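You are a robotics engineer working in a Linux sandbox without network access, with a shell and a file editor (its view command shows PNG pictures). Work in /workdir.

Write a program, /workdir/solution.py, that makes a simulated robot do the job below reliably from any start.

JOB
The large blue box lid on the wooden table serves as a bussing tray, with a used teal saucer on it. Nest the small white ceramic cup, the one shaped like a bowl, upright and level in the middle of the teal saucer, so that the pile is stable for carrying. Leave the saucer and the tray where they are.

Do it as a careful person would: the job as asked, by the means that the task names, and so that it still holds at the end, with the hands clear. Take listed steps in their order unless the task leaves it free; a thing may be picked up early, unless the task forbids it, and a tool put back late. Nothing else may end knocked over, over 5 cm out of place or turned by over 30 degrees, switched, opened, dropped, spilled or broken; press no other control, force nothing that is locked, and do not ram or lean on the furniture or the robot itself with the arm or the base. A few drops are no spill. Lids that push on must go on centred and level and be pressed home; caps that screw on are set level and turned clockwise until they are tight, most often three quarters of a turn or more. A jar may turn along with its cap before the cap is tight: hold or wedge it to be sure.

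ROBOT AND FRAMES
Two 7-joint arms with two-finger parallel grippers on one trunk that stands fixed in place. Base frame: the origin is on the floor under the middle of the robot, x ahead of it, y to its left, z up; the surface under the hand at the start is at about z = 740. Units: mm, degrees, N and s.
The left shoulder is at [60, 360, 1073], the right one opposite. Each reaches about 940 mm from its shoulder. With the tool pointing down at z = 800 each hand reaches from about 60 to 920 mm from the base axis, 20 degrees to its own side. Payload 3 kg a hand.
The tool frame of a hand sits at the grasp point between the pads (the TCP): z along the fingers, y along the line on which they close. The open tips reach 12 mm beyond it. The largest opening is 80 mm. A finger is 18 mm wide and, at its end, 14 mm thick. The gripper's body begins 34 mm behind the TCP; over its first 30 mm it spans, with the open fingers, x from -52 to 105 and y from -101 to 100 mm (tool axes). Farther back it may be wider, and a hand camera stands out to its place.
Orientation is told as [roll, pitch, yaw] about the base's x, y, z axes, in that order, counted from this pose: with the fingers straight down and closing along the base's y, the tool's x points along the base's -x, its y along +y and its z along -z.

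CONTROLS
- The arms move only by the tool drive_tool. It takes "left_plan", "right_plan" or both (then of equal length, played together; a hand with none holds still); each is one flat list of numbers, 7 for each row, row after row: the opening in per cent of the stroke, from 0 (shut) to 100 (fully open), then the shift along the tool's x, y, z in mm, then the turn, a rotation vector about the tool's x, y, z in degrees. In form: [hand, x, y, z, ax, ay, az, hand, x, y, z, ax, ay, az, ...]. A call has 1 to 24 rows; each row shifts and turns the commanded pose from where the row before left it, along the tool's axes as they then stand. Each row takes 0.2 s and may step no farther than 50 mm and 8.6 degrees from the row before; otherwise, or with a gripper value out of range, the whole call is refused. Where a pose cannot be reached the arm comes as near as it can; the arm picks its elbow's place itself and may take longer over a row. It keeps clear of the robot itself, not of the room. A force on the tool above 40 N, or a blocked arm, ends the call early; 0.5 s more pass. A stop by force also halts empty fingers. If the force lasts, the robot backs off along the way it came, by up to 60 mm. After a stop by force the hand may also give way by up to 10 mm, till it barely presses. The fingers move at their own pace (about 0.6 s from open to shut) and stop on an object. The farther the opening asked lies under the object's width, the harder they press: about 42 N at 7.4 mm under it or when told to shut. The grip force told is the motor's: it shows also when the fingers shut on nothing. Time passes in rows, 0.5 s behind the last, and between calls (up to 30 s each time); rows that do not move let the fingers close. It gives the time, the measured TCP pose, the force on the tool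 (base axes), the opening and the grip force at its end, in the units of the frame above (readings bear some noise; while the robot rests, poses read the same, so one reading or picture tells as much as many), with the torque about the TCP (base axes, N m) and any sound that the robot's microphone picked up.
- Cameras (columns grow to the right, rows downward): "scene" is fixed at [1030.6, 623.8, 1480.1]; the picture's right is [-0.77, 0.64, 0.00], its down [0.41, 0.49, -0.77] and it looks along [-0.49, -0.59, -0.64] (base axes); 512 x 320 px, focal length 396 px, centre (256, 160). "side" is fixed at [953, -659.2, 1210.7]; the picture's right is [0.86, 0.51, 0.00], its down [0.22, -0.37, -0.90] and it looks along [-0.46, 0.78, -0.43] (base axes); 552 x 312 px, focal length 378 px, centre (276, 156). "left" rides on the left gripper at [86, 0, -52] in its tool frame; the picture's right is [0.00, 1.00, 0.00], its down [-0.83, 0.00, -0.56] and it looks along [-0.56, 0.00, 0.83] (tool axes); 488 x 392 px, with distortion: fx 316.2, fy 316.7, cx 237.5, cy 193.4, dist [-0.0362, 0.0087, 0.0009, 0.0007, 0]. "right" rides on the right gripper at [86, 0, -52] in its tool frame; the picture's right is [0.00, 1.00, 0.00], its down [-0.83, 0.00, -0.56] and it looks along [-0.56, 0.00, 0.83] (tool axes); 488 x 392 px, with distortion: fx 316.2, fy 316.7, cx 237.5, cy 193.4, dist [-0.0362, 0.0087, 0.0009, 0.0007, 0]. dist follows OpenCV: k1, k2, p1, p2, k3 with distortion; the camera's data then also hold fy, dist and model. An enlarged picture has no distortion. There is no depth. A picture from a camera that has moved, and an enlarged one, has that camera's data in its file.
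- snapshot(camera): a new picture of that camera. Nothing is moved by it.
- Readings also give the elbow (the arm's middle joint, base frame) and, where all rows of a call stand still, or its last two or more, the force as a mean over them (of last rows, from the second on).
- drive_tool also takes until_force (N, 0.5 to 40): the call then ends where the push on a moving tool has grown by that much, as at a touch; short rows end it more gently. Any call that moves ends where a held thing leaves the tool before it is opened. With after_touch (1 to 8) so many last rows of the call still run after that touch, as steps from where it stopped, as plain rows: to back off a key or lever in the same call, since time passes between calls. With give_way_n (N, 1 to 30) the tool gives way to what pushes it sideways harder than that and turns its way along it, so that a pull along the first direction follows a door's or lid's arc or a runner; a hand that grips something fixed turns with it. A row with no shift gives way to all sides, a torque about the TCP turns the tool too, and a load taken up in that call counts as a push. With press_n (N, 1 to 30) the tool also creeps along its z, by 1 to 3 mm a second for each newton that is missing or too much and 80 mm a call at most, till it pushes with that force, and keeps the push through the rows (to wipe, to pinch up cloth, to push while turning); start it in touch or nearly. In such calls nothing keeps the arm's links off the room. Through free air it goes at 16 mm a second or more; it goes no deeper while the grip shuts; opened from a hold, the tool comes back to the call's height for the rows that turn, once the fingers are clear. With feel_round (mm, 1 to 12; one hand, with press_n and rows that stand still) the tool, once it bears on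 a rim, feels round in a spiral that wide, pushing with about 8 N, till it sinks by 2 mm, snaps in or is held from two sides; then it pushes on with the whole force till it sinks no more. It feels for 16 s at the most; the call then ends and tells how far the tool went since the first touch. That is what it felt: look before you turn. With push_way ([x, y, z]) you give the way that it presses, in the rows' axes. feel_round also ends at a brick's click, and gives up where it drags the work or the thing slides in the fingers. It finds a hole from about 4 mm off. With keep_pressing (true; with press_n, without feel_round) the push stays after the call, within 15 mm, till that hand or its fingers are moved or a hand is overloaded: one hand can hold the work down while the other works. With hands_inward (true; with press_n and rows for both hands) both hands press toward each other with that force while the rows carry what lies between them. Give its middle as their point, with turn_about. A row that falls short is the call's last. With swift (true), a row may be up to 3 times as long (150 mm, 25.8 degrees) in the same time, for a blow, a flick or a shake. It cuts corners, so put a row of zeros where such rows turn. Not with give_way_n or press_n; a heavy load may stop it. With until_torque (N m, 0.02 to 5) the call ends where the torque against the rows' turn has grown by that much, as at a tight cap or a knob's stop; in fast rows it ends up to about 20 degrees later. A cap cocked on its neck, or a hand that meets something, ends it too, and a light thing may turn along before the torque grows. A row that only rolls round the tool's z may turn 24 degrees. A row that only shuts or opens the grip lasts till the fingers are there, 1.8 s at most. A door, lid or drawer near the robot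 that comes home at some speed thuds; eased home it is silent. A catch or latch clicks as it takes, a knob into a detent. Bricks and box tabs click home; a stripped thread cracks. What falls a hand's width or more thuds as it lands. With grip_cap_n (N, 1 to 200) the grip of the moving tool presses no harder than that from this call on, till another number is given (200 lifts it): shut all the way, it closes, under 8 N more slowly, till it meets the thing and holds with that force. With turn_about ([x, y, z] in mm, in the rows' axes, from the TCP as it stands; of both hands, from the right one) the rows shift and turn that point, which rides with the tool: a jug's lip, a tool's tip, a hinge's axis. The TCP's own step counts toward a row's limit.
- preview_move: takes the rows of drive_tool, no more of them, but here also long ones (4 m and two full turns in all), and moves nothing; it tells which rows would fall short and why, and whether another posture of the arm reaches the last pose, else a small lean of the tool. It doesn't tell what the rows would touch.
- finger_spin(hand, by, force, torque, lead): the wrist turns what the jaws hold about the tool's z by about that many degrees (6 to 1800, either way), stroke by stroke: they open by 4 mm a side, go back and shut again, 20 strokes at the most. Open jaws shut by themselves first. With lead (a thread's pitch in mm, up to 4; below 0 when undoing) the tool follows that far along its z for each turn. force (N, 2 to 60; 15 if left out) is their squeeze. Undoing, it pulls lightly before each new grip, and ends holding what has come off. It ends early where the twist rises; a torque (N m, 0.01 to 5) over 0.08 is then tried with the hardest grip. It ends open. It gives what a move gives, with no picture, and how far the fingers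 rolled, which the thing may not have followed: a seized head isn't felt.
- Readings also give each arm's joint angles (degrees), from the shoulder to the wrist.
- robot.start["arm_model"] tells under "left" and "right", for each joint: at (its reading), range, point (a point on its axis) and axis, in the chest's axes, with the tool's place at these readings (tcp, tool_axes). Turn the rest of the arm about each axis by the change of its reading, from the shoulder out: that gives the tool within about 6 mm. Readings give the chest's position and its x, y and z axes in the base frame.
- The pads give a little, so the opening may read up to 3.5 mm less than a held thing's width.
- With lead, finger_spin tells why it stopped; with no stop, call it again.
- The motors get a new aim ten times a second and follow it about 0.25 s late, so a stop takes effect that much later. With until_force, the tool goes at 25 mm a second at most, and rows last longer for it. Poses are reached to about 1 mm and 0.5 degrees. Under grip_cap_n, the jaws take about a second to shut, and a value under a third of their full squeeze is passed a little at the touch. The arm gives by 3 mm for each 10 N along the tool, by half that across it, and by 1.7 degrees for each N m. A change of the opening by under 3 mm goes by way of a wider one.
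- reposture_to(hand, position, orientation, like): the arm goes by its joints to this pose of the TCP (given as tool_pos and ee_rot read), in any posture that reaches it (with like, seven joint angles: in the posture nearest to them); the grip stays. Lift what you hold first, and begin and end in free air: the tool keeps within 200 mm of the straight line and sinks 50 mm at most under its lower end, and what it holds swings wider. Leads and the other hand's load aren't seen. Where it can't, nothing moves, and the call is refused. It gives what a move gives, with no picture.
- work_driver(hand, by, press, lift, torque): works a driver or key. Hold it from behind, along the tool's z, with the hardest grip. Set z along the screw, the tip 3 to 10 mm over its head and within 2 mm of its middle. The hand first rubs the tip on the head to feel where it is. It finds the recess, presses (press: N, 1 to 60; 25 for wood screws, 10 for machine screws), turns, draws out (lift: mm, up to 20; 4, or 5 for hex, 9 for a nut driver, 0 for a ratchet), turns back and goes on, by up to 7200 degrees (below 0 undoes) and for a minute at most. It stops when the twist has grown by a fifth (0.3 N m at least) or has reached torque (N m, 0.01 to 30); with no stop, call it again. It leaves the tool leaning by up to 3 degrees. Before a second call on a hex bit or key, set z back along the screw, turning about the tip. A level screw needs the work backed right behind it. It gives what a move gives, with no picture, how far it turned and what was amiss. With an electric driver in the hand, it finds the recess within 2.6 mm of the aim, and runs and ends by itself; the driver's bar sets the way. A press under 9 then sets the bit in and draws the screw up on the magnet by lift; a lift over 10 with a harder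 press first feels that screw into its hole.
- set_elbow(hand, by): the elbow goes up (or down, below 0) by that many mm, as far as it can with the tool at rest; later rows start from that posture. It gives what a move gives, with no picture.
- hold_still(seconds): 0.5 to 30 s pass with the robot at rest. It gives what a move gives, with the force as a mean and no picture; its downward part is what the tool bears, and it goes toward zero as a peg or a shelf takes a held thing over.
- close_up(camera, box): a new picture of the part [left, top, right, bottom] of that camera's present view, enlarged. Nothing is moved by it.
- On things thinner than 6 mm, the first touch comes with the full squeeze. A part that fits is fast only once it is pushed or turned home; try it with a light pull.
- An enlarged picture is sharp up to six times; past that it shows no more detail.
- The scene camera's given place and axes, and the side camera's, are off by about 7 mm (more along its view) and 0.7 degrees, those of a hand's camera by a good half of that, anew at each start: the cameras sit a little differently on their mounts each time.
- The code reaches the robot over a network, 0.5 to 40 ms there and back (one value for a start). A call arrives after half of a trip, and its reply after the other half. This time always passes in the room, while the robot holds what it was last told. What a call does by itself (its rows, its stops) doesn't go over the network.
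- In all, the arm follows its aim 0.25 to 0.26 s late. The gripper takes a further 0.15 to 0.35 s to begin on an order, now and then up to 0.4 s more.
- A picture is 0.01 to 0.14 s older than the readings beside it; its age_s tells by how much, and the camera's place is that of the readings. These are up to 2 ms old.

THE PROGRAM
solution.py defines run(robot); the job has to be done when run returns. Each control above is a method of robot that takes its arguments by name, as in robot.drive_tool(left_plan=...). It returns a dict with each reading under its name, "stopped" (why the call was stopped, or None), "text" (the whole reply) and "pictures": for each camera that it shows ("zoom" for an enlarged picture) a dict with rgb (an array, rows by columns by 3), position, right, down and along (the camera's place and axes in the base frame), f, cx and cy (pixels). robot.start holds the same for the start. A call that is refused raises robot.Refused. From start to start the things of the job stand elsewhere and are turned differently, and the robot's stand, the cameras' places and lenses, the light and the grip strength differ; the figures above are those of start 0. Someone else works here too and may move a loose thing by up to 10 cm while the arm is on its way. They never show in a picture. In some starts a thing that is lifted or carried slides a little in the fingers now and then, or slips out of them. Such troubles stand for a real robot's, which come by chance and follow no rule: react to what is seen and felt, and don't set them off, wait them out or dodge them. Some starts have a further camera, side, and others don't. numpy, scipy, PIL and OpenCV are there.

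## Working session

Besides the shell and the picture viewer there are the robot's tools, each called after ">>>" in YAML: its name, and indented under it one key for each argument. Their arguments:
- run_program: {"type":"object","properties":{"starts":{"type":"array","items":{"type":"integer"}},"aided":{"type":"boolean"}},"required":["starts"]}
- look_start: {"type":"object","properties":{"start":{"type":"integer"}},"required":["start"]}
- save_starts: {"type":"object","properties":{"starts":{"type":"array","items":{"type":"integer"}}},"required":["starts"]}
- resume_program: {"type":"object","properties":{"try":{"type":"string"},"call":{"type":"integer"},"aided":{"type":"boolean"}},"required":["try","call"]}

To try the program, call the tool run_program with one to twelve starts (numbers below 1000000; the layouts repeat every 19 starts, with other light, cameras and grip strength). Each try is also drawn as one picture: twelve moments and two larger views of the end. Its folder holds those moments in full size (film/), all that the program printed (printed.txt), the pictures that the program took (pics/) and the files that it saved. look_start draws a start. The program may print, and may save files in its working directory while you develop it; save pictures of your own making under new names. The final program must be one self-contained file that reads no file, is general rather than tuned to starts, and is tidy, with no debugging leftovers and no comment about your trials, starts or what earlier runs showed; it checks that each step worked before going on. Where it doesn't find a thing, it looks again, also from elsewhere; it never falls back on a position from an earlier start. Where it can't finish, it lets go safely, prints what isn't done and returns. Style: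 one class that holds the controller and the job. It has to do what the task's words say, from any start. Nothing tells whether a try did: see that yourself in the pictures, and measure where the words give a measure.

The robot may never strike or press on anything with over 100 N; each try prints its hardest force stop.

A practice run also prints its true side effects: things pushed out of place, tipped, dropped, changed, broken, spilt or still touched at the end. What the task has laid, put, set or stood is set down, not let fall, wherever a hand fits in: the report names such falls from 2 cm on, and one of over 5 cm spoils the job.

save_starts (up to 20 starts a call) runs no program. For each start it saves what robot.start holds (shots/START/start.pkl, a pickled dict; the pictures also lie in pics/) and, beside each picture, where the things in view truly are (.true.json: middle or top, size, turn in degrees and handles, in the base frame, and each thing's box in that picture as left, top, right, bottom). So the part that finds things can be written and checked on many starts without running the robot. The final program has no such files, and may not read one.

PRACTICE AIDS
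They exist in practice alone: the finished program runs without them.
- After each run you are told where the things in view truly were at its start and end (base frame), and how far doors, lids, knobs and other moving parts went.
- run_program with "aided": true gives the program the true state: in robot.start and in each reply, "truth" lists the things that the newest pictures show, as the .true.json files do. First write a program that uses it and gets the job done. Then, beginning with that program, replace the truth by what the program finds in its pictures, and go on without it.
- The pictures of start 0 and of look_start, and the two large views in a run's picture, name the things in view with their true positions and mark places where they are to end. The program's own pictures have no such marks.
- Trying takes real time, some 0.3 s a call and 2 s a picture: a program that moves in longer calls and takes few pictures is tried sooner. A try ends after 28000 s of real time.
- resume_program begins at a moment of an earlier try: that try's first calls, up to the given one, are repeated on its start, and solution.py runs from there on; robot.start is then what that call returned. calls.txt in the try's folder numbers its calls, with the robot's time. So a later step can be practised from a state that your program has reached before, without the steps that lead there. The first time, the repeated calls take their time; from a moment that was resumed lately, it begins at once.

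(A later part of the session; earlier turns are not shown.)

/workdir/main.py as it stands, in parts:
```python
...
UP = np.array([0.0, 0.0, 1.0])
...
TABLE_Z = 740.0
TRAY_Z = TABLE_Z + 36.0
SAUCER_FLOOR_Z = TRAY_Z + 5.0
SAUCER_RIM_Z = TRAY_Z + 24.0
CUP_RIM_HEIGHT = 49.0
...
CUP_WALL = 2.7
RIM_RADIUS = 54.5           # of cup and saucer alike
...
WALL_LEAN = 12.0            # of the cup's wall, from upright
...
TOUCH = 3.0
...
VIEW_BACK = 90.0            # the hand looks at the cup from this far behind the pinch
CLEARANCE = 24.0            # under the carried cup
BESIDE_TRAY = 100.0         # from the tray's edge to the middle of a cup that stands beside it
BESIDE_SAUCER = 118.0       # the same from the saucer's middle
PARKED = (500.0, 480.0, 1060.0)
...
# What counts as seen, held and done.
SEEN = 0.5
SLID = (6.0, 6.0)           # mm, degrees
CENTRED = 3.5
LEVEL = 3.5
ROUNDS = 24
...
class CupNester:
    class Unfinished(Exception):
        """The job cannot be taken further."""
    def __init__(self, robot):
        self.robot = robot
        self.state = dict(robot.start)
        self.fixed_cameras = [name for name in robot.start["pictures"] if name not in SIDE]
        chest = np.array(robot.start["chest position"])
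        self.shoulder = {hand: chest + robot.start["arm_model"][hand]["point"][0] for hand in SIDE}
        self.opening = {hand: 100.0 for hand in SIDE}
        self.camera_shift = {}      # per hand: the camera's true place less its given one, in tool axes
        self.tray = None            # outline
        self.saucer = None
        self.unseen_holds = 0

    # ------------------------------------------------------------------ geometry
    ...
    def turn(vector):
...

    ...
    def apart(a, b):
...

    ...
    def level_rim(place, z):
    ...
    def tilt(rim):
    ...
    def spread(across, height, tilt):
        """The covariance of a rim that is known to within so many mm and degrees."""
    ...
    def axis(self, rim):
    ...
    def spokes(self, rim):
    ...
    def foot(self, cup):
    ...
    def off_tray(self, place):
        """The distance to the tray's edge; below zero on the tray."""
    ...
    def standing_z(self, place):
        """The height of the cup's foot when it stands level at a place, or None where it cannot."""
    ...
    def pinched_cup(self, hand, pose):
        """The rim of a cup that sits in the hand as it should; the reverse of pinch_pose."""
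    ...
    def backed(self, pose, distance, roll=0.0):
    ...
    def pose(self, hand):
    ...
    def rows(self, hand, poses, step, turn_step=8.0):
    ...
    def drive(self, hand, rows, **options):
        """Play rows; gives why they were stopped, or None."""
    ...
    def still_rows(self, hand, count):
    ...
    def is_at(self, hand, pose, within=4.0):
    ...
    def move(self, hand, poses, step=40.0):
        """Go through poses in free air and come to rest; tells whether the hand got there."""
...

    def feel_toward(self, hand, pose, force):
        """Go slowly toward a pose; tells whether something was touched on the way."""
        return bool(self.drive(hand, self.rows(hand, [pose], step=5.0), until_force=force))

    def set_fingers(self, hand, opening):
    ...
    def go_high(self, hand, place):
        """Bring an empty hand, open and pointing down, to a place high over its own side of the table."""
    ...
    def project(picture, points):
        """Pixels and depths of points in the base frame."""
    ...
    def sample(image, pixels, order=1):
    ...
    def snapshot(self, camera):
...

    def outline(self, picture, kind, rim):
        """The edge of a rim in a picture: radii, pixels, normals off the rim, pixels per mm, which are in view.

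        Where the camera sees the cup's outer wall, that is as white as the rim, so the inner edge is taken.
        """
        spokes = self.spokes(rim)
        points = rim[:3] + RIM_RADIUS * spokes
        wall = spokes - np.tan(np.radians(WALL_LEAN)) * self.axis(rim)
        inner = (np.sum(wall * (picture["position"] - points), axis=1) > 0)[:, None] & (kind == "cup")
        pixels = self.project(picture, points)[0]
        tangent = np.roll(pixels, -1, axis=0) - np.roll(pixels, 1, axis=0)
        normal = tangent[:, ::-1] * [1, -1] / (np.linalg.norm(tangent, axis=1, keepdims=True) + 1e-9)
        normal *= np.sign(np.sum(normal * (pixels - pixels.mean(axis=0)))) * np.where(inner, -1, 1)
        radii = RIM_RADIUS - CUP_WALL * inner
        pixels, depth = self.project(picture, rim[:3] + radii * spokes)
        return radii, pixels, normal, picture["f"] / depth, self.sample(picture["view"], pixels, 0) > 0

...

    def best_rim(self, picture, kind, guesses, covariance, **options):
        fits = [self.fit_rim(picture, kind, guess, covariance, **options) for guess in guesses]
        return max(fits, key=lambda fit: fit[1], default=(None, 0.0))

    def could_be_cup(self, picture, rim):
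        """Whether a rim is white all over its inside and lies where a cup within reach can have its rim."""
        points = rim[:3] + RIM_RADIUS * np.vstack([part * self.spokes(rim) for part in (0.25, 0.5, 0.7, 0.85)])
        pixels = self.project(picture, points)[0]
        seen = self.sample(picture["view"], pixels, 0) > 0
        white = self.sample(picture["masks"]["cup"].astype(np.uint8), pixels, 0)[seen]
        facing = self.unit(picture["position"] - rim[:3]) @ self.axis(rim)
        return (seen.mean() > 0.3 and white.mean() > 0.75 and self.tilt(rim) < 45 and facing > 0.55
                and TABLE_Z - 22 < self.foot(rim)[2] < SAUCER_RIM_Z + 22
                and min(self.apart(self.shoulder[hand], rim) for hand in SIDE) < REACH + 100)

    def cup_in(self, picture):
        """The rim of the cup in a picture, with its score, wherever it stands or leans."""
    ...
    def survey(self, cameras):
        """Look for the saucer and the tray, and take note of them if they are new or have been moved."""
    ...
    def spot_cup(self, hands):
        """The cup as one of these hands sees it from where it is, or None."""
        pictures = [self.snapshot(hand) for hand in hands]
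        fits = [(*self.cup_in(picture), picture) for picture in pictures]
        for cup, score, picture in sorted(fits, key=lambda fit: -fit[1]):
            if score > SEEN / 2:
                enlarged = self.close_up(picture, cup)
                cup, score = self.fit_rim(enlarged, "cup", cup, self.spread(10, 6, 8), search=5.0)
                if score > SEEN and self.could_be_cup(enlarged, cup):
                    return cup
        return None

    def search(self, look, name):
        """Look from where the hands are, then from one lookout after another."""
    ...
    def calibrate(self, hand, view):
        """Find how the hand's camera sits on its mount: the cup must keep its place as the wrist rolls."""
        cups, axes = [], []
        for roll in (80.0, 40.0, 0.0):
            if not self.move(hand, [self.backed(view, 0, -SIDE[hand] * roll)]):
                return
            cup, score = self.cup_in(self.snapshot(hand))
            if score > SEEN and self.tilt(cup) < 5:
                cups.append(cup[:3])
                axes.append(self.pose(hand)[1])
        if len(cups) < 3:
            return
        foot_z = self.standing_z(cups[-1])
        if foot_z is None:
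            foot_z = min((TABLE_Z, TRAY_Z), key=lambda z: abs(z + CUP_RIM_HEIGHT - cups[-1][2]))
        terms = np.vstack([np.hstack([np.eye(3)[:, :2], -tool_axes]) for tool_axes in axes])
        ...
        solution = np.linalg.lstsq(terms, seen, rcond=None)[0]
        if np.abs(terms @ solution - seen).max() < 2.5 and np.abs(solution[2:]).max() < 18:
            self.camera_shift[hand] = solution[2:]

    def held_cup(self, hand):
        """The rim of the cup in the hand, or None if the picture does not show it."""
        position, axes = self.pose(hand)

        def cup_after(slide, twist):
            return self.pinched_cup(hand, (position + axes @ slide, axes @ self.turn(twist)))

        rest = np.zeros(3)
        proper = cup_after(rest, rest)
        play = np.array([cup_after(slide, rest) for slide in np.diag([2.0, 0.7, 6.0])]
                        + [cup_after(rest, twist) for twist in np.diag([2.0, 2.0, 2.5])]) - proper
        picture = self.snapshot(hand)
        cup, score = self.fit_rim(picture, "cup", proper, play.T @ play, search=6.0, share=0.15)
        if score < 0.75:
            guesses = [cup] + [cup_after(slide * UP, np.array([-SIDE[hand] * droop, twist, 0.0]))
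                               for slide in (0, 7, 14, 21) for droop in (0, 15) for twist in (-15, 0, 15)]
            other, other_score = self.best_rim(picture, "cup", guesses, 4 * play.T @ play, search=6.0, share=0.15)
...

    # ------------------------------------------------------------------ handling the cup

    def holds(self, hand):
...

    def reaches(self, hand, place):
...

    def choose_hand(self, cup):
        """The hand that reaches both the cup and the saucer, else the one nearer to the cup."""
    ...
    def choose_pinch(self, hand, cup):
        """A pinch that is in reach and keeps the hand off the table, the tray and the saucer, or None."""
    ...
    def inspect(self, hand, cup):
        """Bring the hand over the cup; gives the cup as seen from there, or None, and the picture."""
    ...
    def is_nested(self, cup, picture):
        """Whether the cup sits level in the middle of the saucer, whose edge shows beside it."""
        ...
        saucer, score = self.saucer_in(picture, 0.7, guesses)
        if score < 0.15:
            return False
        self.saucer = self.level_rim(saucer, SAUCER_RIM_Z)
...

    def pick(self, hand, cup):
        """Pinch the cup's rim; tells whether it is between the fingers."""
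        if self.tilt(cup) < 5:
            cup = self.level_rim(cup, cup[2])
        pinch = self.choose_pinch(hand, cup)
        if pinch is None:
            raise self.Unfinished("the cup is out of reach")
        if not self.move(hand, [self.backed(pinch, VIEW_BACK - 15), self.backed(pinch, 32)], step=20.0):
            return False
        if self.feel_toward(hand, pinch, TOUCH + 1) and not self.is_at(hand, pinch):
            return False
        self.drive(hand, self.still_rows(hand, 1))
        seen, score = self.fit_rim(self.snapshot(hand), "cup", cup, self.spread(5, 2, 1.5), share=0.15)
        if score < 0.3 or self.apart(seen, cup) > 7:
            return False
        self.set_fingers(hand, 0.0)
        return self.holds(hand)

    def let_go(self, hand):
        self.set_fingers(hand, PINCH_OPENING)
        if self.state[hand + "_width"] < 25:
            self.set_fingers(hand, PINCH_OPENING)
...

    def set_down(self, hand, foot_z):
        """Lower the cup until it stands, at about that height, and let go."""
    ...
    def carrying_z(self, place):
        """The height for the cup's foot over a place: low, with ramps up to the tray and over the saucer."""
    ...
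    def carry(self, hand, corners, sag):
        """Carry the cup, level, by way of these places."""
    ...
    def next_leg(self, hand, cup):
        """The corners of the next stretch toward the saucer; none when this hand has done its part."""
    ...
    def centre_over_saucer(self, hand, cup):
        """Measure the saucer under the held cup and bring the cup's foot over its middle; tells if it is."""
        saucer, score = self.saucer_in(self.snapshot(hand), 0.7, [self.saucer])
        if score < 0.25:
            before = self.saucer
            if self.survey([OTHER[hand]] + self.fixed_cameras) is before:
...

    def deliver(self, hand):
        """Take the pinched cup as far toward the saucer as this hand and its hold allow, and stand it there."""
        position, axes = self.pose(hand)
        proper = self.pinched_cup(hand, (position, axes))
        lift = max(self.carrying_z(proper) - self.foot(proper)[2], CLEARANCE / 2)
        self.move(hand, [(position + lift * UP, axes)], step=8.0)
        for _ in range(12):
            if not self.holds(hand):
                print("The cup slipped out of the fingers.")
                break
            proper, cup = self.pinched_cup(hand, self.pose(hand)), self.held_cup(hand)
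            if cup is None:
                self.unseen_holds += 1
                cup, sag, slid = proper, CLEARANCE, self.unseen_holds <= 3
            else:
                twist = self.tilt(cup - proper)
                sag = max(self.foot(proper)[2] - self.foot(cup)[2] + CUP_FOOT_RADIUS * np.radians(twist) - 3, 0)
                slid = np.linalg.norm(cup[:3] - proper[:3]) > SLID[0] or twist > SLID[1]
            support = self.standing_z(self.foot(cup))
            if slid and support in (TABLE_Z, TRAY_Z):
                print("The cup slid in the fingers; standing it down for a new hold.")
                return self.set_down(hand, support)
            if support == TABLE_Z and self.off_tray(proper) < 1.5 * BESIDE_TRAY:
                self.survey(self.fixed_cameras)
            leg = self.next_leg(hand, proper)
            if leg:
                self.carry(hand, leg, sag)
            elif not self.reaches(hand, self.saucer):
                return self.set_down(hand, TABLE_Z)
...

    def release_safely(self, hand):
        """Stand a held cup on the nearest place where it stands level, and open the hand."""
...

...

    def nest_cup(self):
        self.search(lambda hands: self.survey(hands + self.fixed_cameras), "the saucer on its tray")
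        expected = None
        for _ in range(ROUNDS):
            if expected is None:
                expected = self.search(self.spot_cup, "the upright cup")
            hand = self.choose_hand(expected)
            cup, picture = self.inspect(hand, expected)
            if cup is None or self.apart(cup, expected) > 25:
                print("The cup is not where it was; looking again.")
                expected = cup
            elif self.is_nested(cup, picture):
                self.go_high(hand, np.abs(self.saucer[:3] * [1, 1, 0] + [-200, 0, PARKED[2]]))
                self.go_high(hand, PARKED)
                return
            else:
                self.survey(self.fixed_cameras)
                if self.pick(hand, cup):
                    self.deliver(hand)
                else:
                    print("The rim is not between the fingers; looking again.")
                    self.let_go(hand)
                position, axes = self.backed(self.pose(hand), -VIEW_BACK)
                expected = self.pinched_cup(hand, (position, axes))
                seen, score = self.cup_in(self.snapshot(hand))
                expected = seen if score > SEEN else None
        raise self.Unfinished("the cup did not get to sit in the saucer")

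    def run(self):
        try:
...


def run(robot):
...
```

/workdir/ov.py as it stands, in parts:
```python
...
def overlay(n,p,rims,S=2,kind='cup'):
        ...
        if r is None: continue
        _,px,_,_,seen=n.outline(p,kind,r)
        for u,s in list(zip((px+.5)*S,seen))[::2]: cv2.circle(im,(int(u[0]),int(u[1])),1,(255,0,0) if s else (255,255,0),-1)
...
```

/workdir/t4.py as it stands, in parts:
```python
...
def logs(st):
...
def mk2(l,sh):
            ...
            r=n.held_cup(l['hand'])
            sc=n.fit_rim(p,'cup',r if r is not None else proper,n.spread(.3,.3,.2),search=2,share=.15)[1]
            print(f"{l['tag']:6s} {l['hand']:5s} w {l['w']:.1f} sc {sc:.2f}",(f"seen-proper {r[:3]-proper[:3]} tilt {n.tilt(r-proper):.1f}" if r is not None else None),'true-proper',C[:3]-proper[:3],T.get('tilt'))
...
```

View /tmp/a.png

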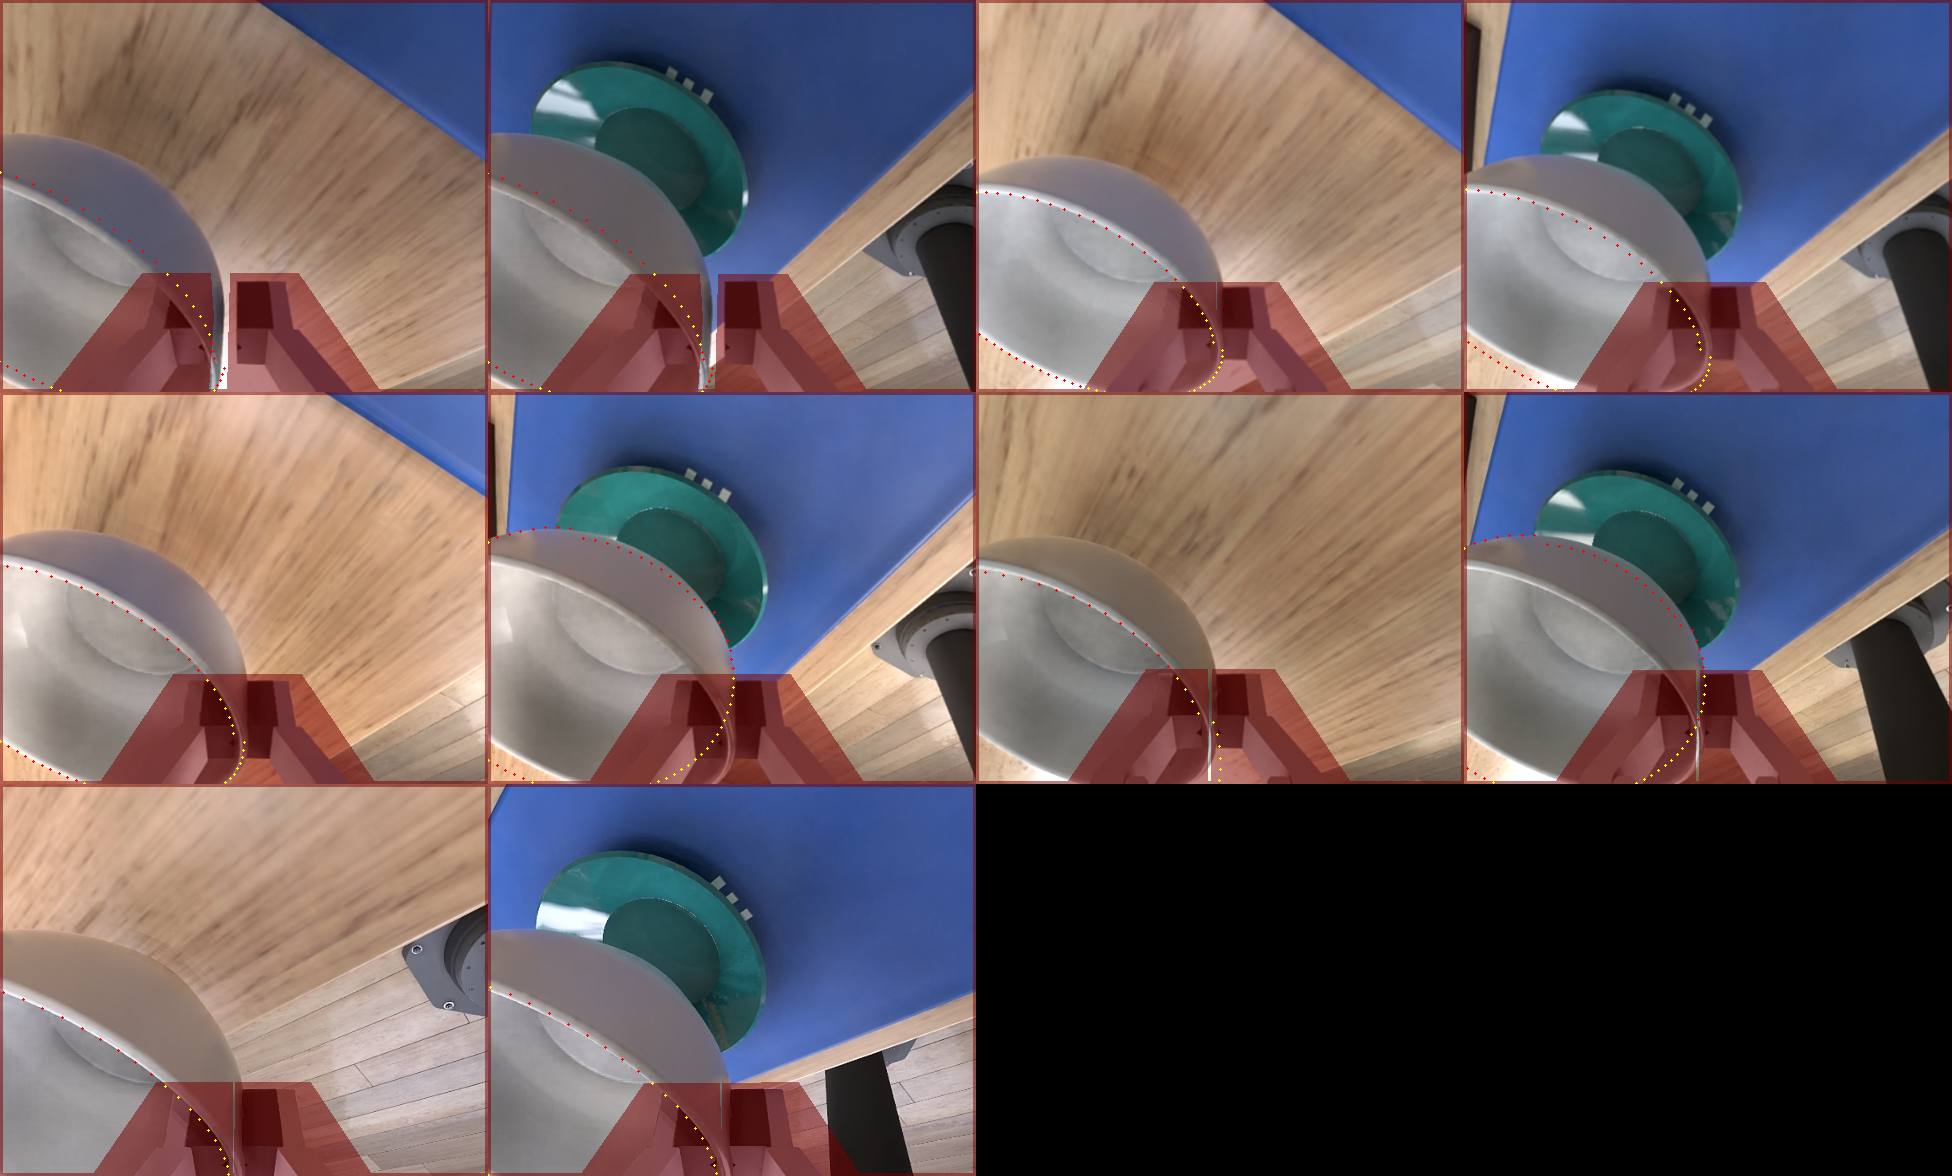

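```bash
cd /workdir && cat > t5.py <<'EOF'
from t4 import *
np.set_printoptions(precision=2)
for st in [1,2,6,8,11,13]:
    L,sh=logs(st); print('---',st)
    for l in L:
        if l['tag'] in ('lifted','carry3','carry5') and l['w']>1:
            n,p=mk2(l,sh); C=tr(l)
            _,px,nm,sc,seen=n.outline(p,'saucer',C)
            near=seen&(np.sum(n.spokes(C)*(p['position']-C[:3]),axis=1)>0)
            im=p['edges']['cup']*.12
            top=np.percentile(im[(p['view']>0)&p['masks']['cup']],90)
            offs=np.arange(-7,8,1.0)
            pr=np.array([np.median(n.sample(im,(px+nm*(o*sc)[:,None])[near])) for o in offs])
            print(f"{l['tag']:6s} {l['hand']:5s} n {near.sum()}/{seen.sum()} top {top:.2f}",pr/top)
EOF
python t5.py
```

```text
--- 1
lifted right n 28/34 top 1.04 [0.84 0.84 0.84 0.83 0.87 0.85 1.07 0.82 0.59 0.6  0.62 0.62 0.62 0.61 0.61]
carry3 right n 30/36 top 1.19 [0.83 0.83 0.85 0.88 0.88 0.99 0.9  0.7  0.62 0.62 0.61 0.6  0.59 0.59 0.58]
carry5 right n 25/29 top 1.23 [0.83 0.88 0.95 0.95 0.95 0.94 1.   0.81 0.63 0.62 0.62 0.62 0.62 0.62 0.62]
--- 2
lifted left  n 26/42 top 1.12 [0.81 0.82 0.81 0.78 0.77 0.75 0.9  1.15 1.05 0.96 0.96 0.97 0.96 0.97 0.97]
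lifted right n 31/55 top 1.07 [0.93 0.93 0.92 0.92 0.92 0.94 1.08 0.8  0.6  0.6  0.6  0.61 0.61 0.61 0.62]
carry3 right n 33/61 top 1.21 [0.96 0.95 0.94 0.93 0.92 1.04 0.83 0.57 0.53 0.52 0.52 0.51 0.5  0.49 0.48]
carry5 right n 32/58 top 1.22 [1.   1.   0.99 0.99 0.98 1.01 0.76 0.62 0.61 0.61 0.61 0.61 0.61 0.61 0.6 ]
--- 6
lifted left  n 24/33 top 0.98 [0.67 0.66 0.66 0.68 0.72 1.06 0.89 0.72 0.72 0.73 0.74 0.74 0.74 0.75 0.76]
lifted right n 28/46 top 0.98 [0.75 0.76 0.77 0.78 0.77 0.83 0.93 0.65 0.55 0.55 0.56 0.57 0.57 0.56 0.56]
carry3 right n 28/46 top 1.24 [0.78 0.77 0.77 0.75 0.74 0.72 0.91 0.69 0.55 0.55 0.54 0.54 0.54 0.54 0.53]
carry5 right n 27/43 top 1.09 [0.95 0.93 0.92 0.91 0.91 0.88 0.86 0.9  0.61 0.58 0.59 0.61 0.61 0.62 0.63]
--- 8
lifted right n 32/54 top 1.03 [0.75 0.75 0.75 0.74 0.74 0.76 0.8  0.99 0.72 0.49 0.49 0.48 0.48 0.48 0.48]
carry3 right n 31/53 top 1.33 [0.83 0.82 0.81 0.79 0.78 0.77 0.94 0.82 0.55 0.52 0.51 0.51 0.5  0.49 0.49]
carry5 right n 33/55 top 1.20 [0.93 0.93 0.9  0.9  0.88 0.87 1.02 0.69 0.54 0.56 0.57 0.57 0.58 0.58 0.58]
--- 11
lifted right n 18/18 top 1.01 [0.78 0.77 0.76 0.77 0.8  1.02 1.08 0.74 0.54 0.54 0.54 0.54 0.54 0.54 0.54]
carry3 right n 18/18 top 1.40 [0.88 0.84 0.9  0.89 0.89 0.92 1.06 0.81 0.59 0.58 0.57 0.56 0.56 0.56 0.55]
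carry5 right n 18/18 top 1.23 [0.85 0.87 0.91 0.92 0.93 1.   0.82 0.62 0.62 0.62 0.62 0.61 0.61 0.62 0.61]
--- 13
lifted left  n 30/51 top 1.30 [0.65 0.62 0.6  0.6  0.67 1.   1.03 0.99 0.97 0.98 0.98 0.98 0.99 0.98 0.98]
lifted left  n 28/49 top 1.20 [0.68 0.67 0.67 0.68 0.67 0.98 1.11 1.   0.95 0.96 0.96 0.96 0.97 0.97 0.97]
lifted left  n 43/75 top 1.24 [0.67 0.66 0.65 0.65 0.65 0.66 1.   1.12 0.99 0.93 0.93 0.93 0.9  0.83 0.46]
lifted left  n 27/45 top 1.22 [0.67 0.68 0.68 0.66 0.67 0.64 1.05 1.11 0.99 0.95 0.95 0.96 0.96 0.98 0.98]
lifted left  n 37/51 top 1.19 [0.63 0.63 0.59 0.57 0.56 0.55 1.01 1.05 0.89 0.89 0.88 0.89 0.89 0.88 0.86]
```

```bash
cd /workdir && cp main.py main_v0.py && python - <<'EOF'
s=open('main.py').read()
def rep(a,b):
    global s
    assert s.count(a)==1,(s.count(a),a)
    s=s.replace(a,b)
old=s[s.index("    def outline(self"):s.index("    def best_rim(self")]
rep(old,'''    def outline(self, picture, rim):
        """The edge of a rim in a picture: pixels, outward normals, pixels per mm, and which are in view."""
        pixels, depth = self.project(picture, rim[:3] + RIM_RADIUS * self.spokes(rim))
        tangent = np.roll(pixels, -1, axis=0) - np.roll(pixels, 1, axis=0)
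        normal = tangent[:, ::-1] * [1, -1] / (np.linalg.norm(tangent, axis=1, keepdims=True) + 1e-9)
        normal *= np.sign(np.sum(normal * (pixels - pixels.mean(axis=0))))
        return pixels, normal, picture["f"] / depth, self.sample(picture["view"], pixels, 0) > 0

    def contrast(self, picture, kind, rim, shifts):
        """How clear an edge lies at each point of a rim's outline, shifted outward by so many pixels.

        Where the cup's outer wall shows, it may be as white as the rim, so the rim's inner edge counts too.
        Where only a sliver of that wall shows, the inner edge alone counts.
        """
        pixels, normal, scale, _ = self.outline(picture, rim)
        step = np.maximum(0.5 * scale, 1.1)[:, None]

        def fall(shift):
            inside, outside = (self.sample(picture["edges"][kind], pixels[:, None] + at[..., None] * normal[:, None])
                               for at in (shift - step, shift + step))
            return inside - outside

        if kind != "cup":
            return fall(shifts)
        spokes = self.spokes(rim)
        sight = picture["position"] - rim[:3] - RIM_RADIUS * spokes
        wall = spokes - np.tan(np.radians(WALL_LEAN)) * self.axis(rim)
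        facing = np.sum(wall * sight, axis=1, keepdims=True) / np.linalg.norm(sight, axis=1, keepdims=True)
        outer, inner = fall(shifts), -fall(shifts - CUP_WALL * scale[:, None])
        return np.where(facing < 0, outer, np.where(facing < 0.35, inner, inner + outer))

    def fit_rim(self, picture, kind, guess, covariance, search=8.0, share=0.7):
        """Fit a rim to the edges in a picture, near a guess.

        Gives the rim and a score, which is 1 when all that is in view of it lies on a clear edge and that
        is at least the given share of the whole rim.
        """
        rim, stiffness = guess, np.linalg.inv(covariance)
        offsets = np.linspace(-1, 1, 49)
        nudges = np.diag([0.1, 0.1, 0.1, 0.002, 0.002])
        for width in np.geomspace(search, 1.5, 7):
            pixels, normal, scale, seen = self.outline(picture, rim)
            if seen.sum() < 8:
                return guess, 0.0
            shifts = offsets * np.maximum(width * scale, 2.5)[:, None]
            contrast = self.contrast(picture, kind, rim, shifts)
            contrast *= self.sample(picture["view"], pixels[:, None] + shifts[..., None] * normal[:, None], 0)
            best = np.arange(len(pixels)), np.argmax(np.sqrt(contrast.clip(0)) * (1 - 0.5 * offsets ** 2), axis=1)
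            miss, trust = -shifts[best] / scale, np.clip(2 * contrast[best], 0, 1) * seen
            nudged = np.array([self.outline(picture, trial)[0] for trial in rim + nudges])
            slope = np.sum((nudged - pixels) * normal, axis=2).T / scale[:, None] / nudges.diagonal()
            change = np.zeros(5)
            for softness in (1.0, 0.5, 0.25, 0.25):
                weight = trust / (1 + ((miss + slope @ change) / (softness * width)) ** 2) ** 2
                change = -np.linalg.solve(slope.T @ (weight[:, None] * slope) + stiffness,
                                          slope.T @ (weight * miss) + stiffness @ (rim - guess))
            rim = rim + change
        seen = self.outline(picture, rim)[3]
        contrast = self.contrast(picture, kind, rim, np.zeros((len(seen), 1))).clip(-1, 1)
        return rim, contrast[seen].sum() / max(seen.sum(), share * len(seen))

''')
old=s[s.index("    def held_cup(self"):s.index("    # ------------------------------------------------------------------ handling the cup")]
rep(old,'''    def held_cup(self, hand):
        """The rim of the cup in the hand, or None if the picture does not show it about where it was pinched."""
        position, axes = self.pose(hand)

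        def cup_after(slide, twist):
            return self.pinched_cup(hand, (position + axes @ slide, axes @ self.turn(twist)))

        rest = np.zeros(3)
        proper = cup_after(rest, rest)
        play = np.array([cup_after(slide, rest) for slide in np.diag([1.0, 0.5, 4.0])]
                        + [cup_after(rest, twist) for twist in np.diag([1.0, 1.0, 1.5])]) - proper
        cup, score = self.fit_rim(self.snapshot(hand), "cup", proper, play.T @ play, search=6.0, share=0.1)
        self.last_score=score
        return cup if score > SEEN and np.linalg.norm(cup[:3] - proper[:3]) < SLID and self.tilt(cup - proper) < SLID else None

''')
rep("SLID = (6.0, 6.0)           # mm, degrees","SLID = 7.0                  # mm or degrees")
open('main.py','w').write(s)
EOF
sed -i "s/_,px,_,_,seen=n.outline(p,kind,r)/px,_,_,seen=n.outline(p,r)/" ov.py
sed -i "s/sc=n.fit_rim(p,'cup',r if r is not None else proper,n.spread(.3,.3,.2),search=2,share=.15)\[1\]/sc=n.last_score/" t4.py
python t4.py; python t2.py | grep -v "^open\|^down"
```

```text
--- 1 {'right': array([-5.1,  4.5,  1.2])}
lifted right w 8.8 sc 0.91 seen-proper [-0.7 -0.4  4.5] tilt 0.2 true-proper [0.6 1.4 3.2] 0
carry1 right w 8.8 sc 0.60 seen-proper [-0.7 -0.5  4.8] tilt 0.2 true-proper [0.  1.3 3.9] 0
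carry3 right w 8.7 sc 0.89 seen-proper [-1.   0.1  4.8] tilt 0.3 true-proper [0.  1.  3.1] 0
carry5 right w 8.7 sc 0.95 seen-proper [-0.9  0.   4.5] tilt 0.3 true-proper [1.1 1.6 3.5] 0
down   right w 8.3 sc 0.62 seen-proper [-1.2  0.3  4.3] tilt 0.5 true-proper [0.6 0.8 4.4] 2
--- 2 {'left': array([ 1.5, -2.2, -1.7]), 'right': array([ 5.9, -1.3, -4.3])}
lifted left  w 2.7 sc 1.00 seen-proper [0.  0.7 0. ] tilt 0.9 true-proper [-1.2  0.2  1.1] 1
carry1 left  w 2.7 sc 1.00 seen-proper [0.  0.6 0. ] tilt 0.8 true-proper [-0.5  0.7  0.8] 1
down   left  w 2.7 sc 1.00 seen-proper [-0.   0.5  0. ] tilt 1.0 true-proper [-0.4  0.9  0.4] 1
lifted right w 3.5 sc 0.87 seen-proper [-0.2  1.1 -2.3] tilt 0.6 true-proper [-1.3  1.3 -1.6] 1
carry1 right w 3.5 sc 0.87 seen-proper [-0.2  1.1 -2.3] tilt 0.7 true-proper [-1.3  1.9 -2.1] 1
carry3 right w 2.6 sc 0.87 seen-proper [-0.2  1.3 -2.6] tilt 1.1 true-proper [-1.2  1.5 -3. ] 2
carry5 right w 2.6 sc 0.89 seen-proper [-0.2  1.3 -2.1] tilt 1.5 true-proper [-0.5  1.2 -2.5] 2
down   right w 2.6 sc 0.87 seen-proper [-0.2  1.2 -1.9] tilt 1.4 true-proper [-0.3  1.  -2.5] 2
--- 6 {'left': array([-3.5,  2.5,  3.9]), 'right': array([ 1.4, -0.2, -0.4])}
lifted left  w 2.9 sc 1.00 seen-proper [-0.7 -0.6  1.7] tilt 0.5 true-proper [-1.2 -1.   1.1] 1
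carry1 left  w 2.9 sc 1.00 seen-proper [-0.6 -0.5  1.4] tilt 0.5 true-proper [-1.3 -0.9  0.9] 1
down   left  w 2.9 sc 1.00 seen-proper [-0.6 -0.5  1.8] tilt 0.5 true-proper [-1.8 -0.4  1.4] 1
lifted right w 2.4 sc 0.98 seen-proper [ 0.7 -0.9 -1.9] tilt 1.2 true-proper [ 0.  -2.2 -1.1] 0
carry1 right w 2.4 sc 0.98 seen-proper [ 0.7 -0.8 -1.9] tilt 1.1 true-proper [ 0.1 -2.  -0.6] 1
carry3 right w 2.4 sc 0.94 seen-proper [ 0.7 -0.8 -1. ] tilt 0.5 true-proper [-0.  -1.8 -0.8] 0
carry5 right w 2.4 sc 0.94 seen-proper [ 0.3 -0.1 -1.2] tilt 0.4 true-proper [ 0.3 -1.3 -0.2] 0
down   right w 2.4 sc 0.96 seen-proper [ 0.4 -0.3 -1. ] tilt 0.3 true-proper [ 0.4 -1.9 -0.4] 1
--- 8 {'right': array([ 3.6,  0.9, -4.4])}
lifted right w 4.5 sc 0.57 seen-proper [ 0.5 -0.6 -0.5] tilt 1.1 true-proper [-0.2 -0.5  0.2] 0
carry1 right w 4.5 sc 0.66 seen-proper [ 0.7 -0.5 -1.4] tilt 1.0 true-proper [-1.  -0.9 -0. ] 0
carry3 right w 4.5 sc 0.53 seen-proper [ 0.7 -0.8 -0.4] tilt 0.8 true-proper [-0.5 -0.4 -0.4] 0
carry5 right w 4.5 sc 0.58 seen-proper [ 0.3 -0.2 -0.1] tilt 0.3 true-proper [-0.2 -1.  -0.1] 0
down   right w 4.5 sc 0.51 seen-proper [ 0.1 -0.  -0.1] tilt 0.2 true-proper [-0.8  0.1 -0.3] 0
--- 11 {'right': array([-6.2,  1.3, 10.7])}
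lifted right w 3.8 sc 1.00 seen-proper [-0.2  0.2 -0.3] tilt 0.2 true-proper [-1.7  0.7 -0.2] 1
carry1 right w 3.8 sc 1.00 seen-proper [-0.2  0.1  0.2] tilt 0.2 true-proper [-1.9  0.9 -0.3] 1
carry3 right w 3.8 sc 1.00 seen-proper [-0.2  0.1  0.2] tilt 0.1 true-proper [-1.8  0.8  0.1] 1
carry5 right w 3.8 sc 0.94 seen-proper [-0.4 -0.   1.5] tilt 0.2 true-proper [-2.2  0.5 -0.6] 1
down   right w 3.8 sc 0.89 seen-proper [-0.5 -0.1  1.8] tilt 0.2 true-proper [-1.6  1.   0.6] 1
--- 13 {'left': array([-1. , -0.6, -2.1])}
lifted left  w 3.7 sc 1.00 seen-proper [ 0.2 -0.5 -1.3] tilt 0.8 true-proper [-0.4 -0.9 -1.1] 1
carry1 left  w 3.7 sc 1.00 seen-proper [ 0.1 -0.8 -0.9] tilt 0.7 true-proper [ 0.1 -2.3 -1. ] 1
down   left  w 3.7 sc 1.00 seen-proper [ 0.2 -0.5 -1.3] tilt 0.8 true-proper [ 0.4 -1.7 -1.8] 1
lifted left  w 2.8 sc 1.00 seen-proper [-0.2 -0.7 -0.6] tilt 0.9 true-proper [-1.1 -1.3 -0.7] 1
carry1 left  w 2.8 sc 1.00 seen-proper [-0.3 -0.7 -0.3] tilt 0.8 true-proper [-1.2 -1.1 -0.8] 1
down   left  w 2.8 sc 1.00 seen-proper [-0.2 -0.7 -0.5] tilt 0.9 true-proper [-1.4 -1.7  0. ] 1
lifted left  w 2.4 sc -0.02 None true-proper [  2.2   0.1 -13.2] 1
carry1 left  w 2.4 sc -0.02 None true-proper [  2.2  -0.1 -13.5] 1
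down   left  w 2.4 sc -0.01 None true-proper [  1.6   0.2 -12.7] 1
lifted left  w 2.9 sc 1.00 seen-proper [0.1 0.9 1. ] tilt 1.3 true-proper [-0.9  0.6  1.3] 0
carry1 left  w 2.9 sc 1.00 seen-proper [0.1 1.  1.1] tilt 1.2 true-proper [-0.3  0.9  1.2] 1
down   left  w 2.9 sc 1.00 seen-proper [0.1 0.8 1. ] tilt 1.2 true-proper [-1.1  0.7  1.1] 1
lifted left  w 6.6 sc 0.93 seen-proper [-0.5  0.9  4. ] tilt 1.1 true-proper [ 0.2 -0.1  3.4] 1
carry1 left  w 6.6 sc 0.90 seen-proper [-0.4  1.1  4.1] tilt 1.1 true-proper [ 0.4 -0.4  3.5] 1
down   left  w 6.6 sc 0.90 seen-proper [-0.4  0.9  4.3] tilt 1.2 true-proper [ 0.6 -0.4  3.9] 1
--- start 1
park   left  sc 0.88 [ 4.1  5.1 -6.1] tilt 0.4 true [760. 120. 789.] 0 0.3s
park   right sc 0.00 None true [760. 120. 789.] 0 0.2s
view   right sc 0.99 [ 6.3 -1.9  2.1] tilt 1.4 true [760. 120. 789.] 0 0.4s
lost   right sc 0.68 [ 6.1 -1.5  0.4] tilt 2.7 true [799.  53. 789.] 0 1.8s
view   right sc 0.98 [ 5.6 -2.4  1.9] tilt 1.5 true [799.  53. 789.] 0 0.3s
after  right sc 0.99 [ 5.8 -2.8  2.7] tilt 1.1 true [ 750. -200.  830.] 0 0.3s
--- start 2
park   left  sc 0.84 [-0.2  3.1 -1.6] tilt 0.6 true [827. 325. 789.] 0 2.0s
park   right sc 0.00 None true [827. 325. 789.] 0 0.2s
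view   left  sc 1.00 [ 2.5 -1.6 -1.2] tilt 0.4 true [827. 325. 789.] 0 0.3s
after  left  sc 1.00 [ 2.8 -2.2 -1.2] tilt 0.4 true [748.  65. 789.] 0 0.2s
view   right sc 0.95 [-3.4  4.8 -4.5] tilt 0.7 true [748.  65. 789.] 0 0.5s
after  right sc 0.95 [-3.6  5.5 -4.5] tilt 1.1 true [ 751. -200.  830.] 0 0.4s
--- start 6
park   left  sc 0.15 [-27.6 689.2 -10.3] tilt 3.3 true [844.  27. 789.] 0 0.9s
park   right sc 0.00 None true [844.  27. 789.] 0 0.1s
view   left  sc 0.99 [-1.7  4.5  3.3] tilt 1.1 true [844.  27. 789.] 0 0.2s
after  left  sc 0.99 [-1.3  4.7  3.5] tilt 1.1 true [799.  14. 789.] 0 0.2s
view   right sc 0.95 [-0.8  1.2 -0.4] tilt 0.3 true [799.  14. 789.] 0 0.3s
after  right sc 0.94 [-1.3  0.4 -0. ] tilt 0.1 true [ 801. -250.  830.] 0 0.4s
--- start 8
park   left  sc 0.65 [-31.8  23.   35.9] tilt 2.1 true [738.  61. 789.] 0 2.0s
park   right sc 0.00 None true [738.  61. 789.] 0 0.2s
view   right sc 0.98 [-0.3  4.  -4.1] tilt 0.6 true [738.  61. 789.] 0 0.3s
lost   right sc 0.97 [-0.8  3.5 -3.5] tilt 0.6 true [733. 130. 789.] 0 0.4s
view   right sc 0.99 [-0.6  3.7 -4.1] tilt 0.6 true [733. 130. 789.] 0 0.2s
after  right sc 0.98 [-0.5  4.1 -3.4] tilt 0.4 true [ 700. -200.  830.] 0 0.3s
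--- start 11
park   left  sc 1.00 [ 6.1  3.8 -0.6] tilt 0.6 true [596. 262. 789.] 0 0.5s
park   right sc 0.02 [-152.2 -440.5    0.2] tilt 2.9 true [596. 262. 789.] 0 1.9s
view   right sc 0.89 [ 4.  -4.8 10.7] tilt 1.4 true [596. 262. 789.] 0 0.5s
after  right sc 0.99 [ 4.  -4.9 11. ] tilt 1.2 true [ 700. -199.  830.] 0 0.7s
--- start 13
park   left  sc 0.81 [-28.7  -1.4  18.4] tilt 1.5 true [850. 343. 789.] 0 2.3s
park   right sc 0.00 None true [850. 343. 789.] 0 0.2s
view   left  sc 0.99 [ 1.   1.  -1.9] tilt 1.4 true [850. 343. 789.] 0 0.3s
lost   left  sc 0.62 [ 1.1  1.  -0.4] tilt 1.3 true [903. 411. 789.] 0 2.7s
view   left  sc 0.99 [ 1.3  0.6 -2.2] tilt 1.5 true [903. 411. 789.] 0 0.3s
after  left  sc 0.99 [ 0.8  1.4 -2.2] tilt 1.4 true [799.  63. 789.] 0 0.3s
view   left  sc 0.99 [ 1.   1.3 -1.3] tilt 1.0 true [799.  63. 789.] 0 0.3s
after  left  sc 0.99 [ 1.2  1.3 -1.7] tilt 1.1 true [799.  64. 789.] 0 0.2s
view   left  sc 0.99 [ 1.3  1.4 -1.4] tilt 1.1 true [799.  64. 789.] 0 0.2s
after  left  sc 0.99 [ 1.9  0.7 -1.6] tilt 1.2 true [801.  65. 789.] 0 0.3s
view   left  sc 0.99 [ 1.7  0.3 -1.7] tilt 1.1 true [801.  65. 789.] 0 0.2s
after  left  sc 0.99 [ 1.1  1.  -1.5] tilt 1.0 true [800.  66. 789.] 0 0.2s
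view   left  sc 0.99 [ 1.1  0.9 -1.4] tilt 1.1 true [800.  66. 789.] 0 0.2s
after  left  sc 0.99 [ 1.   1.1 -1.8] tilt 1.1 true [802.  65. 789.] 0 0.2s
```

```bash
cd /workdir && python - <<'EOF'
s=open('main.py').read()
def rep(a,b):
    global s
    assert s.count(a)==1,(s.count(a),a)
    s=s.replace(a,b)
rep('''        self.last_score=score
        return cup if score > SEEN and np.linalg.norm(cup[:3] - proper[:3]) < SLID and self.tilt(cup - proper) < SLID else None
''','''        print("DBG held", round(score, 2), np.round(cup[:3] - proper[:3], 1), round(self.tilt(cup - proper), 1), self.state[hand + "_width"])
        shifted = max(np.linalg.norm(cup[:3] - proper[:3]), self.tilt(cup - proper)) > SLID
        return None if shifted or score < GLIMPSED else cup
''')
rep('''SEEN = 0.5
''','''SEEN = 0.5
GLIMPSED = 0.25
''')
rep("if score > SEEN / 2:","if score > GLIMPSED:")
rep('''        return (seen.mean() > 0.3 and white.mean() > 0.75 and self.tilt(rim) < 45 and facing > 0.55
                and TABLE_Z - 22 < self.foot(rim)[2] < SAUCER_RIM_Z + 22
''','''        standing_z = self.standing_z(rim)
        lowest, highest = (standing_z, standing_z) if standing_z else (TABLE_Z, SAUCER_RIM_Z)
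        return (seen.mean() > 0.3 and white.mean() > 0.75 and self.tilt(rim) < 45 and facing > 0.55
                and lowest - 20 < self.foot(rim)[2] < highest + 25
''')
old=s[s.index("    def pick(self"):s.index("    def let_go(self")]
rep(old,'''    def pick(self, hand, cup):
        """Pinch the cup's rim; tells whether it is between the fingers."""
        if self.tilt(cup) < 5:
            foot_z = self.standing_z(cup)
            cup = self.level_rim(cup, foot_z + CUP_RIM_HEIGHT if foot_z in (TABLE_Z, TRAY_Z) else cup[2])
        pinch = self.choose_pinch(hand, cup)
        if pinch is None:
            raise self.Unfinished("the cup is out of reach")
        if not self.move(hand, [self.backed(pinch, VIEW_BACK - 15), self.backed(pinch, 32)], step=20.0):
            return False
        if self.feel_toward(hand, pinch, TOUCH + 1) and not self.is_at(hand, pinch):
            return False
        self.drive(hand, self.still_rows(hand, 1))
        seen, score = self.fit_rim(self.snapshot(hand), "cup", cup, self.spread(5, 2, 1.5), share=0.1)
        print("DBG open", round(score, 2), np.round(seen[:3] - cup[:3], 1), np.round(self.pose(hand)[0] - pinch[0], 1))
        if score < GLIMPSED or self.apart(seen, cup) > 8:
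            return False
        self.set_fingers(hand, 0.0)
        return self.holds(hand)

''')
old=s[s.index("    def deliver(self"):s.index("    def release_safely(self")]
rep(old,'''    def deliver(self, hand):
        """Take the pinched cup as far toward the saucer as this hand and its hold allow, and stand it there."""
        position, axes = self.pose(hand)
        cup = self.pinched_cup(hand, (position, axes))
        lift = max(self.carrying_z(cup) - self.foot(cup)[2], CLEARANCE / 2)
        self.move(hand, [(position + lift * UP, axes)], step=8.0)
        for _ in range(12):
            if not self.holds(hand):
                print("The cup slipped out of the fingers.")
                break
            seen = self.held_cup(hand)
            cup = self.pinched_cup(hand, self.pose(hand)) if seen is None else seen
            support = self.standing_z(cup)
            if seen is None and support in (TABLE_Z, TRAY_Z):
                print("The cup slid in the fingers; standing it down for a new hold.")
                return self.set_down(hand, support)
            if support == TABLE_Z and self.off_tray(cup) < 1.5 * BESIDE_TRAY:
                self.survey(self.fixed_cameras)
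            leg = self.next_leg(hand, cup)
            if leg:
                self.carry(hand, leg, SAG if seen is None else 0.0)
            elif not self.reaches(hand, self.saucer):
                return self.set_down(hand, TABLE_Z)
            elif self.centre_over_saucer(hand, cup):
                return self.set_down(hand, SAUCER_FLOOR_Z)
        return self.release_safely(hand)

''')
rep('''CLEARANCE = 24.0            # under the carried cup
''','''CLEARANCE = 24.0            # under the carried cup
SAG = 16.0                  # allowed for besides, once the cup has slid in the fingers
''')
rep('''        self.unseen_holds = 0
''','')
old=s[s.index("    def nest_cup(self"):s.index("    def run(self")]
rep(old,'''    def nest_cup(self):
        self.search(lambda hands: self.survey(hands + self.fixed_cameras), "the saucer on its tray")
        expected = None
        for _ in range(ROUNDS):
            if expected is None:
                expected = self.search(self.spot_cup, "the upright cup")
            hand = self.choose_hand(expected)
            cup, picture = self.inspect(hand, expected)
            print("DBG inspect", hand, np.round(expected[:3], 1), None if cup is None else (np.round(cup[:3], 1), round(self.tilt(cup), 1)), np.round(self.saucer[:2], 1), round(self.state["t"], 1))
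            if cup is None or self.apart(cup, expected) > 25:
                print("The cup is not where it was; looking again.")
                expected = cup
                continue
            if self.is_nested(cup, picture):
                return self.go_high(hand, PARKED)
            self.survey(self.fixed_cameras)
            if self.pick(hand, cup):
                self.deliver(hand)
            else:
                print("The rim is not between the fingers; looking again.")
                self.let_go(hand)
            seen, score = self.cup_in(self.snapshot(hand))
            expected = seen if score > SEEN else None
        raise self.Unfinished("the cup did not get to sit in the saucer")

''')
rep('''        if np.abs(terms @ solution - seen).max() < 2.5''','''        print("DBG calib", hand, np.round(solution, 1), np.abs(terms @ solution - seen).max().round(2))
        if np.abs(terms @ solution - seen).max() < 2.5''')
rep('''            if score > SEEN and self.tilt(cup) < 5:
''','''            print("DBG roll", roll, round(score, 2), None if cup is None else (np.round(cup[:3], 1), round(self.tilt(cup), 1)))
            if score > SEEN and self.tilt(cup) < 5:
''')
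rep('''        if score < 0.25:
            before''','''        print("DBG hover", round(score, 2), np.round(saucer[:3], 1), np.round(self.foot(cup), 1))
        if score < GLIMPSED:
            before''')
rep('''        if score < 0.15:
''','''        print("DBG crescent", round(score, 2), np.round(saucer[:3], 1), np.round(self.foot(cup), 1))
        if score < 0.15:
''')
rep('''    def feel_toward(self, hand, pose, force):
        """Go slowly toward a pose; tells whether something was touched on the way."""
        return bool(self.drive(hand, self.rows(hand, [pose], step=5.0), until_force=force))''','''    def feel_toward(self, hand, pose, force):
        """Go slowly toward a pose; tells whether something was touched on the way."""
        return bool(self.drive(hand, self.rows(hand, [pose], step=3.0), until_force=force))''')
open('main.py','w').write(s)
EOF
cp main.py solution.py; python -c "import solution"
```

```text
(no output)
```

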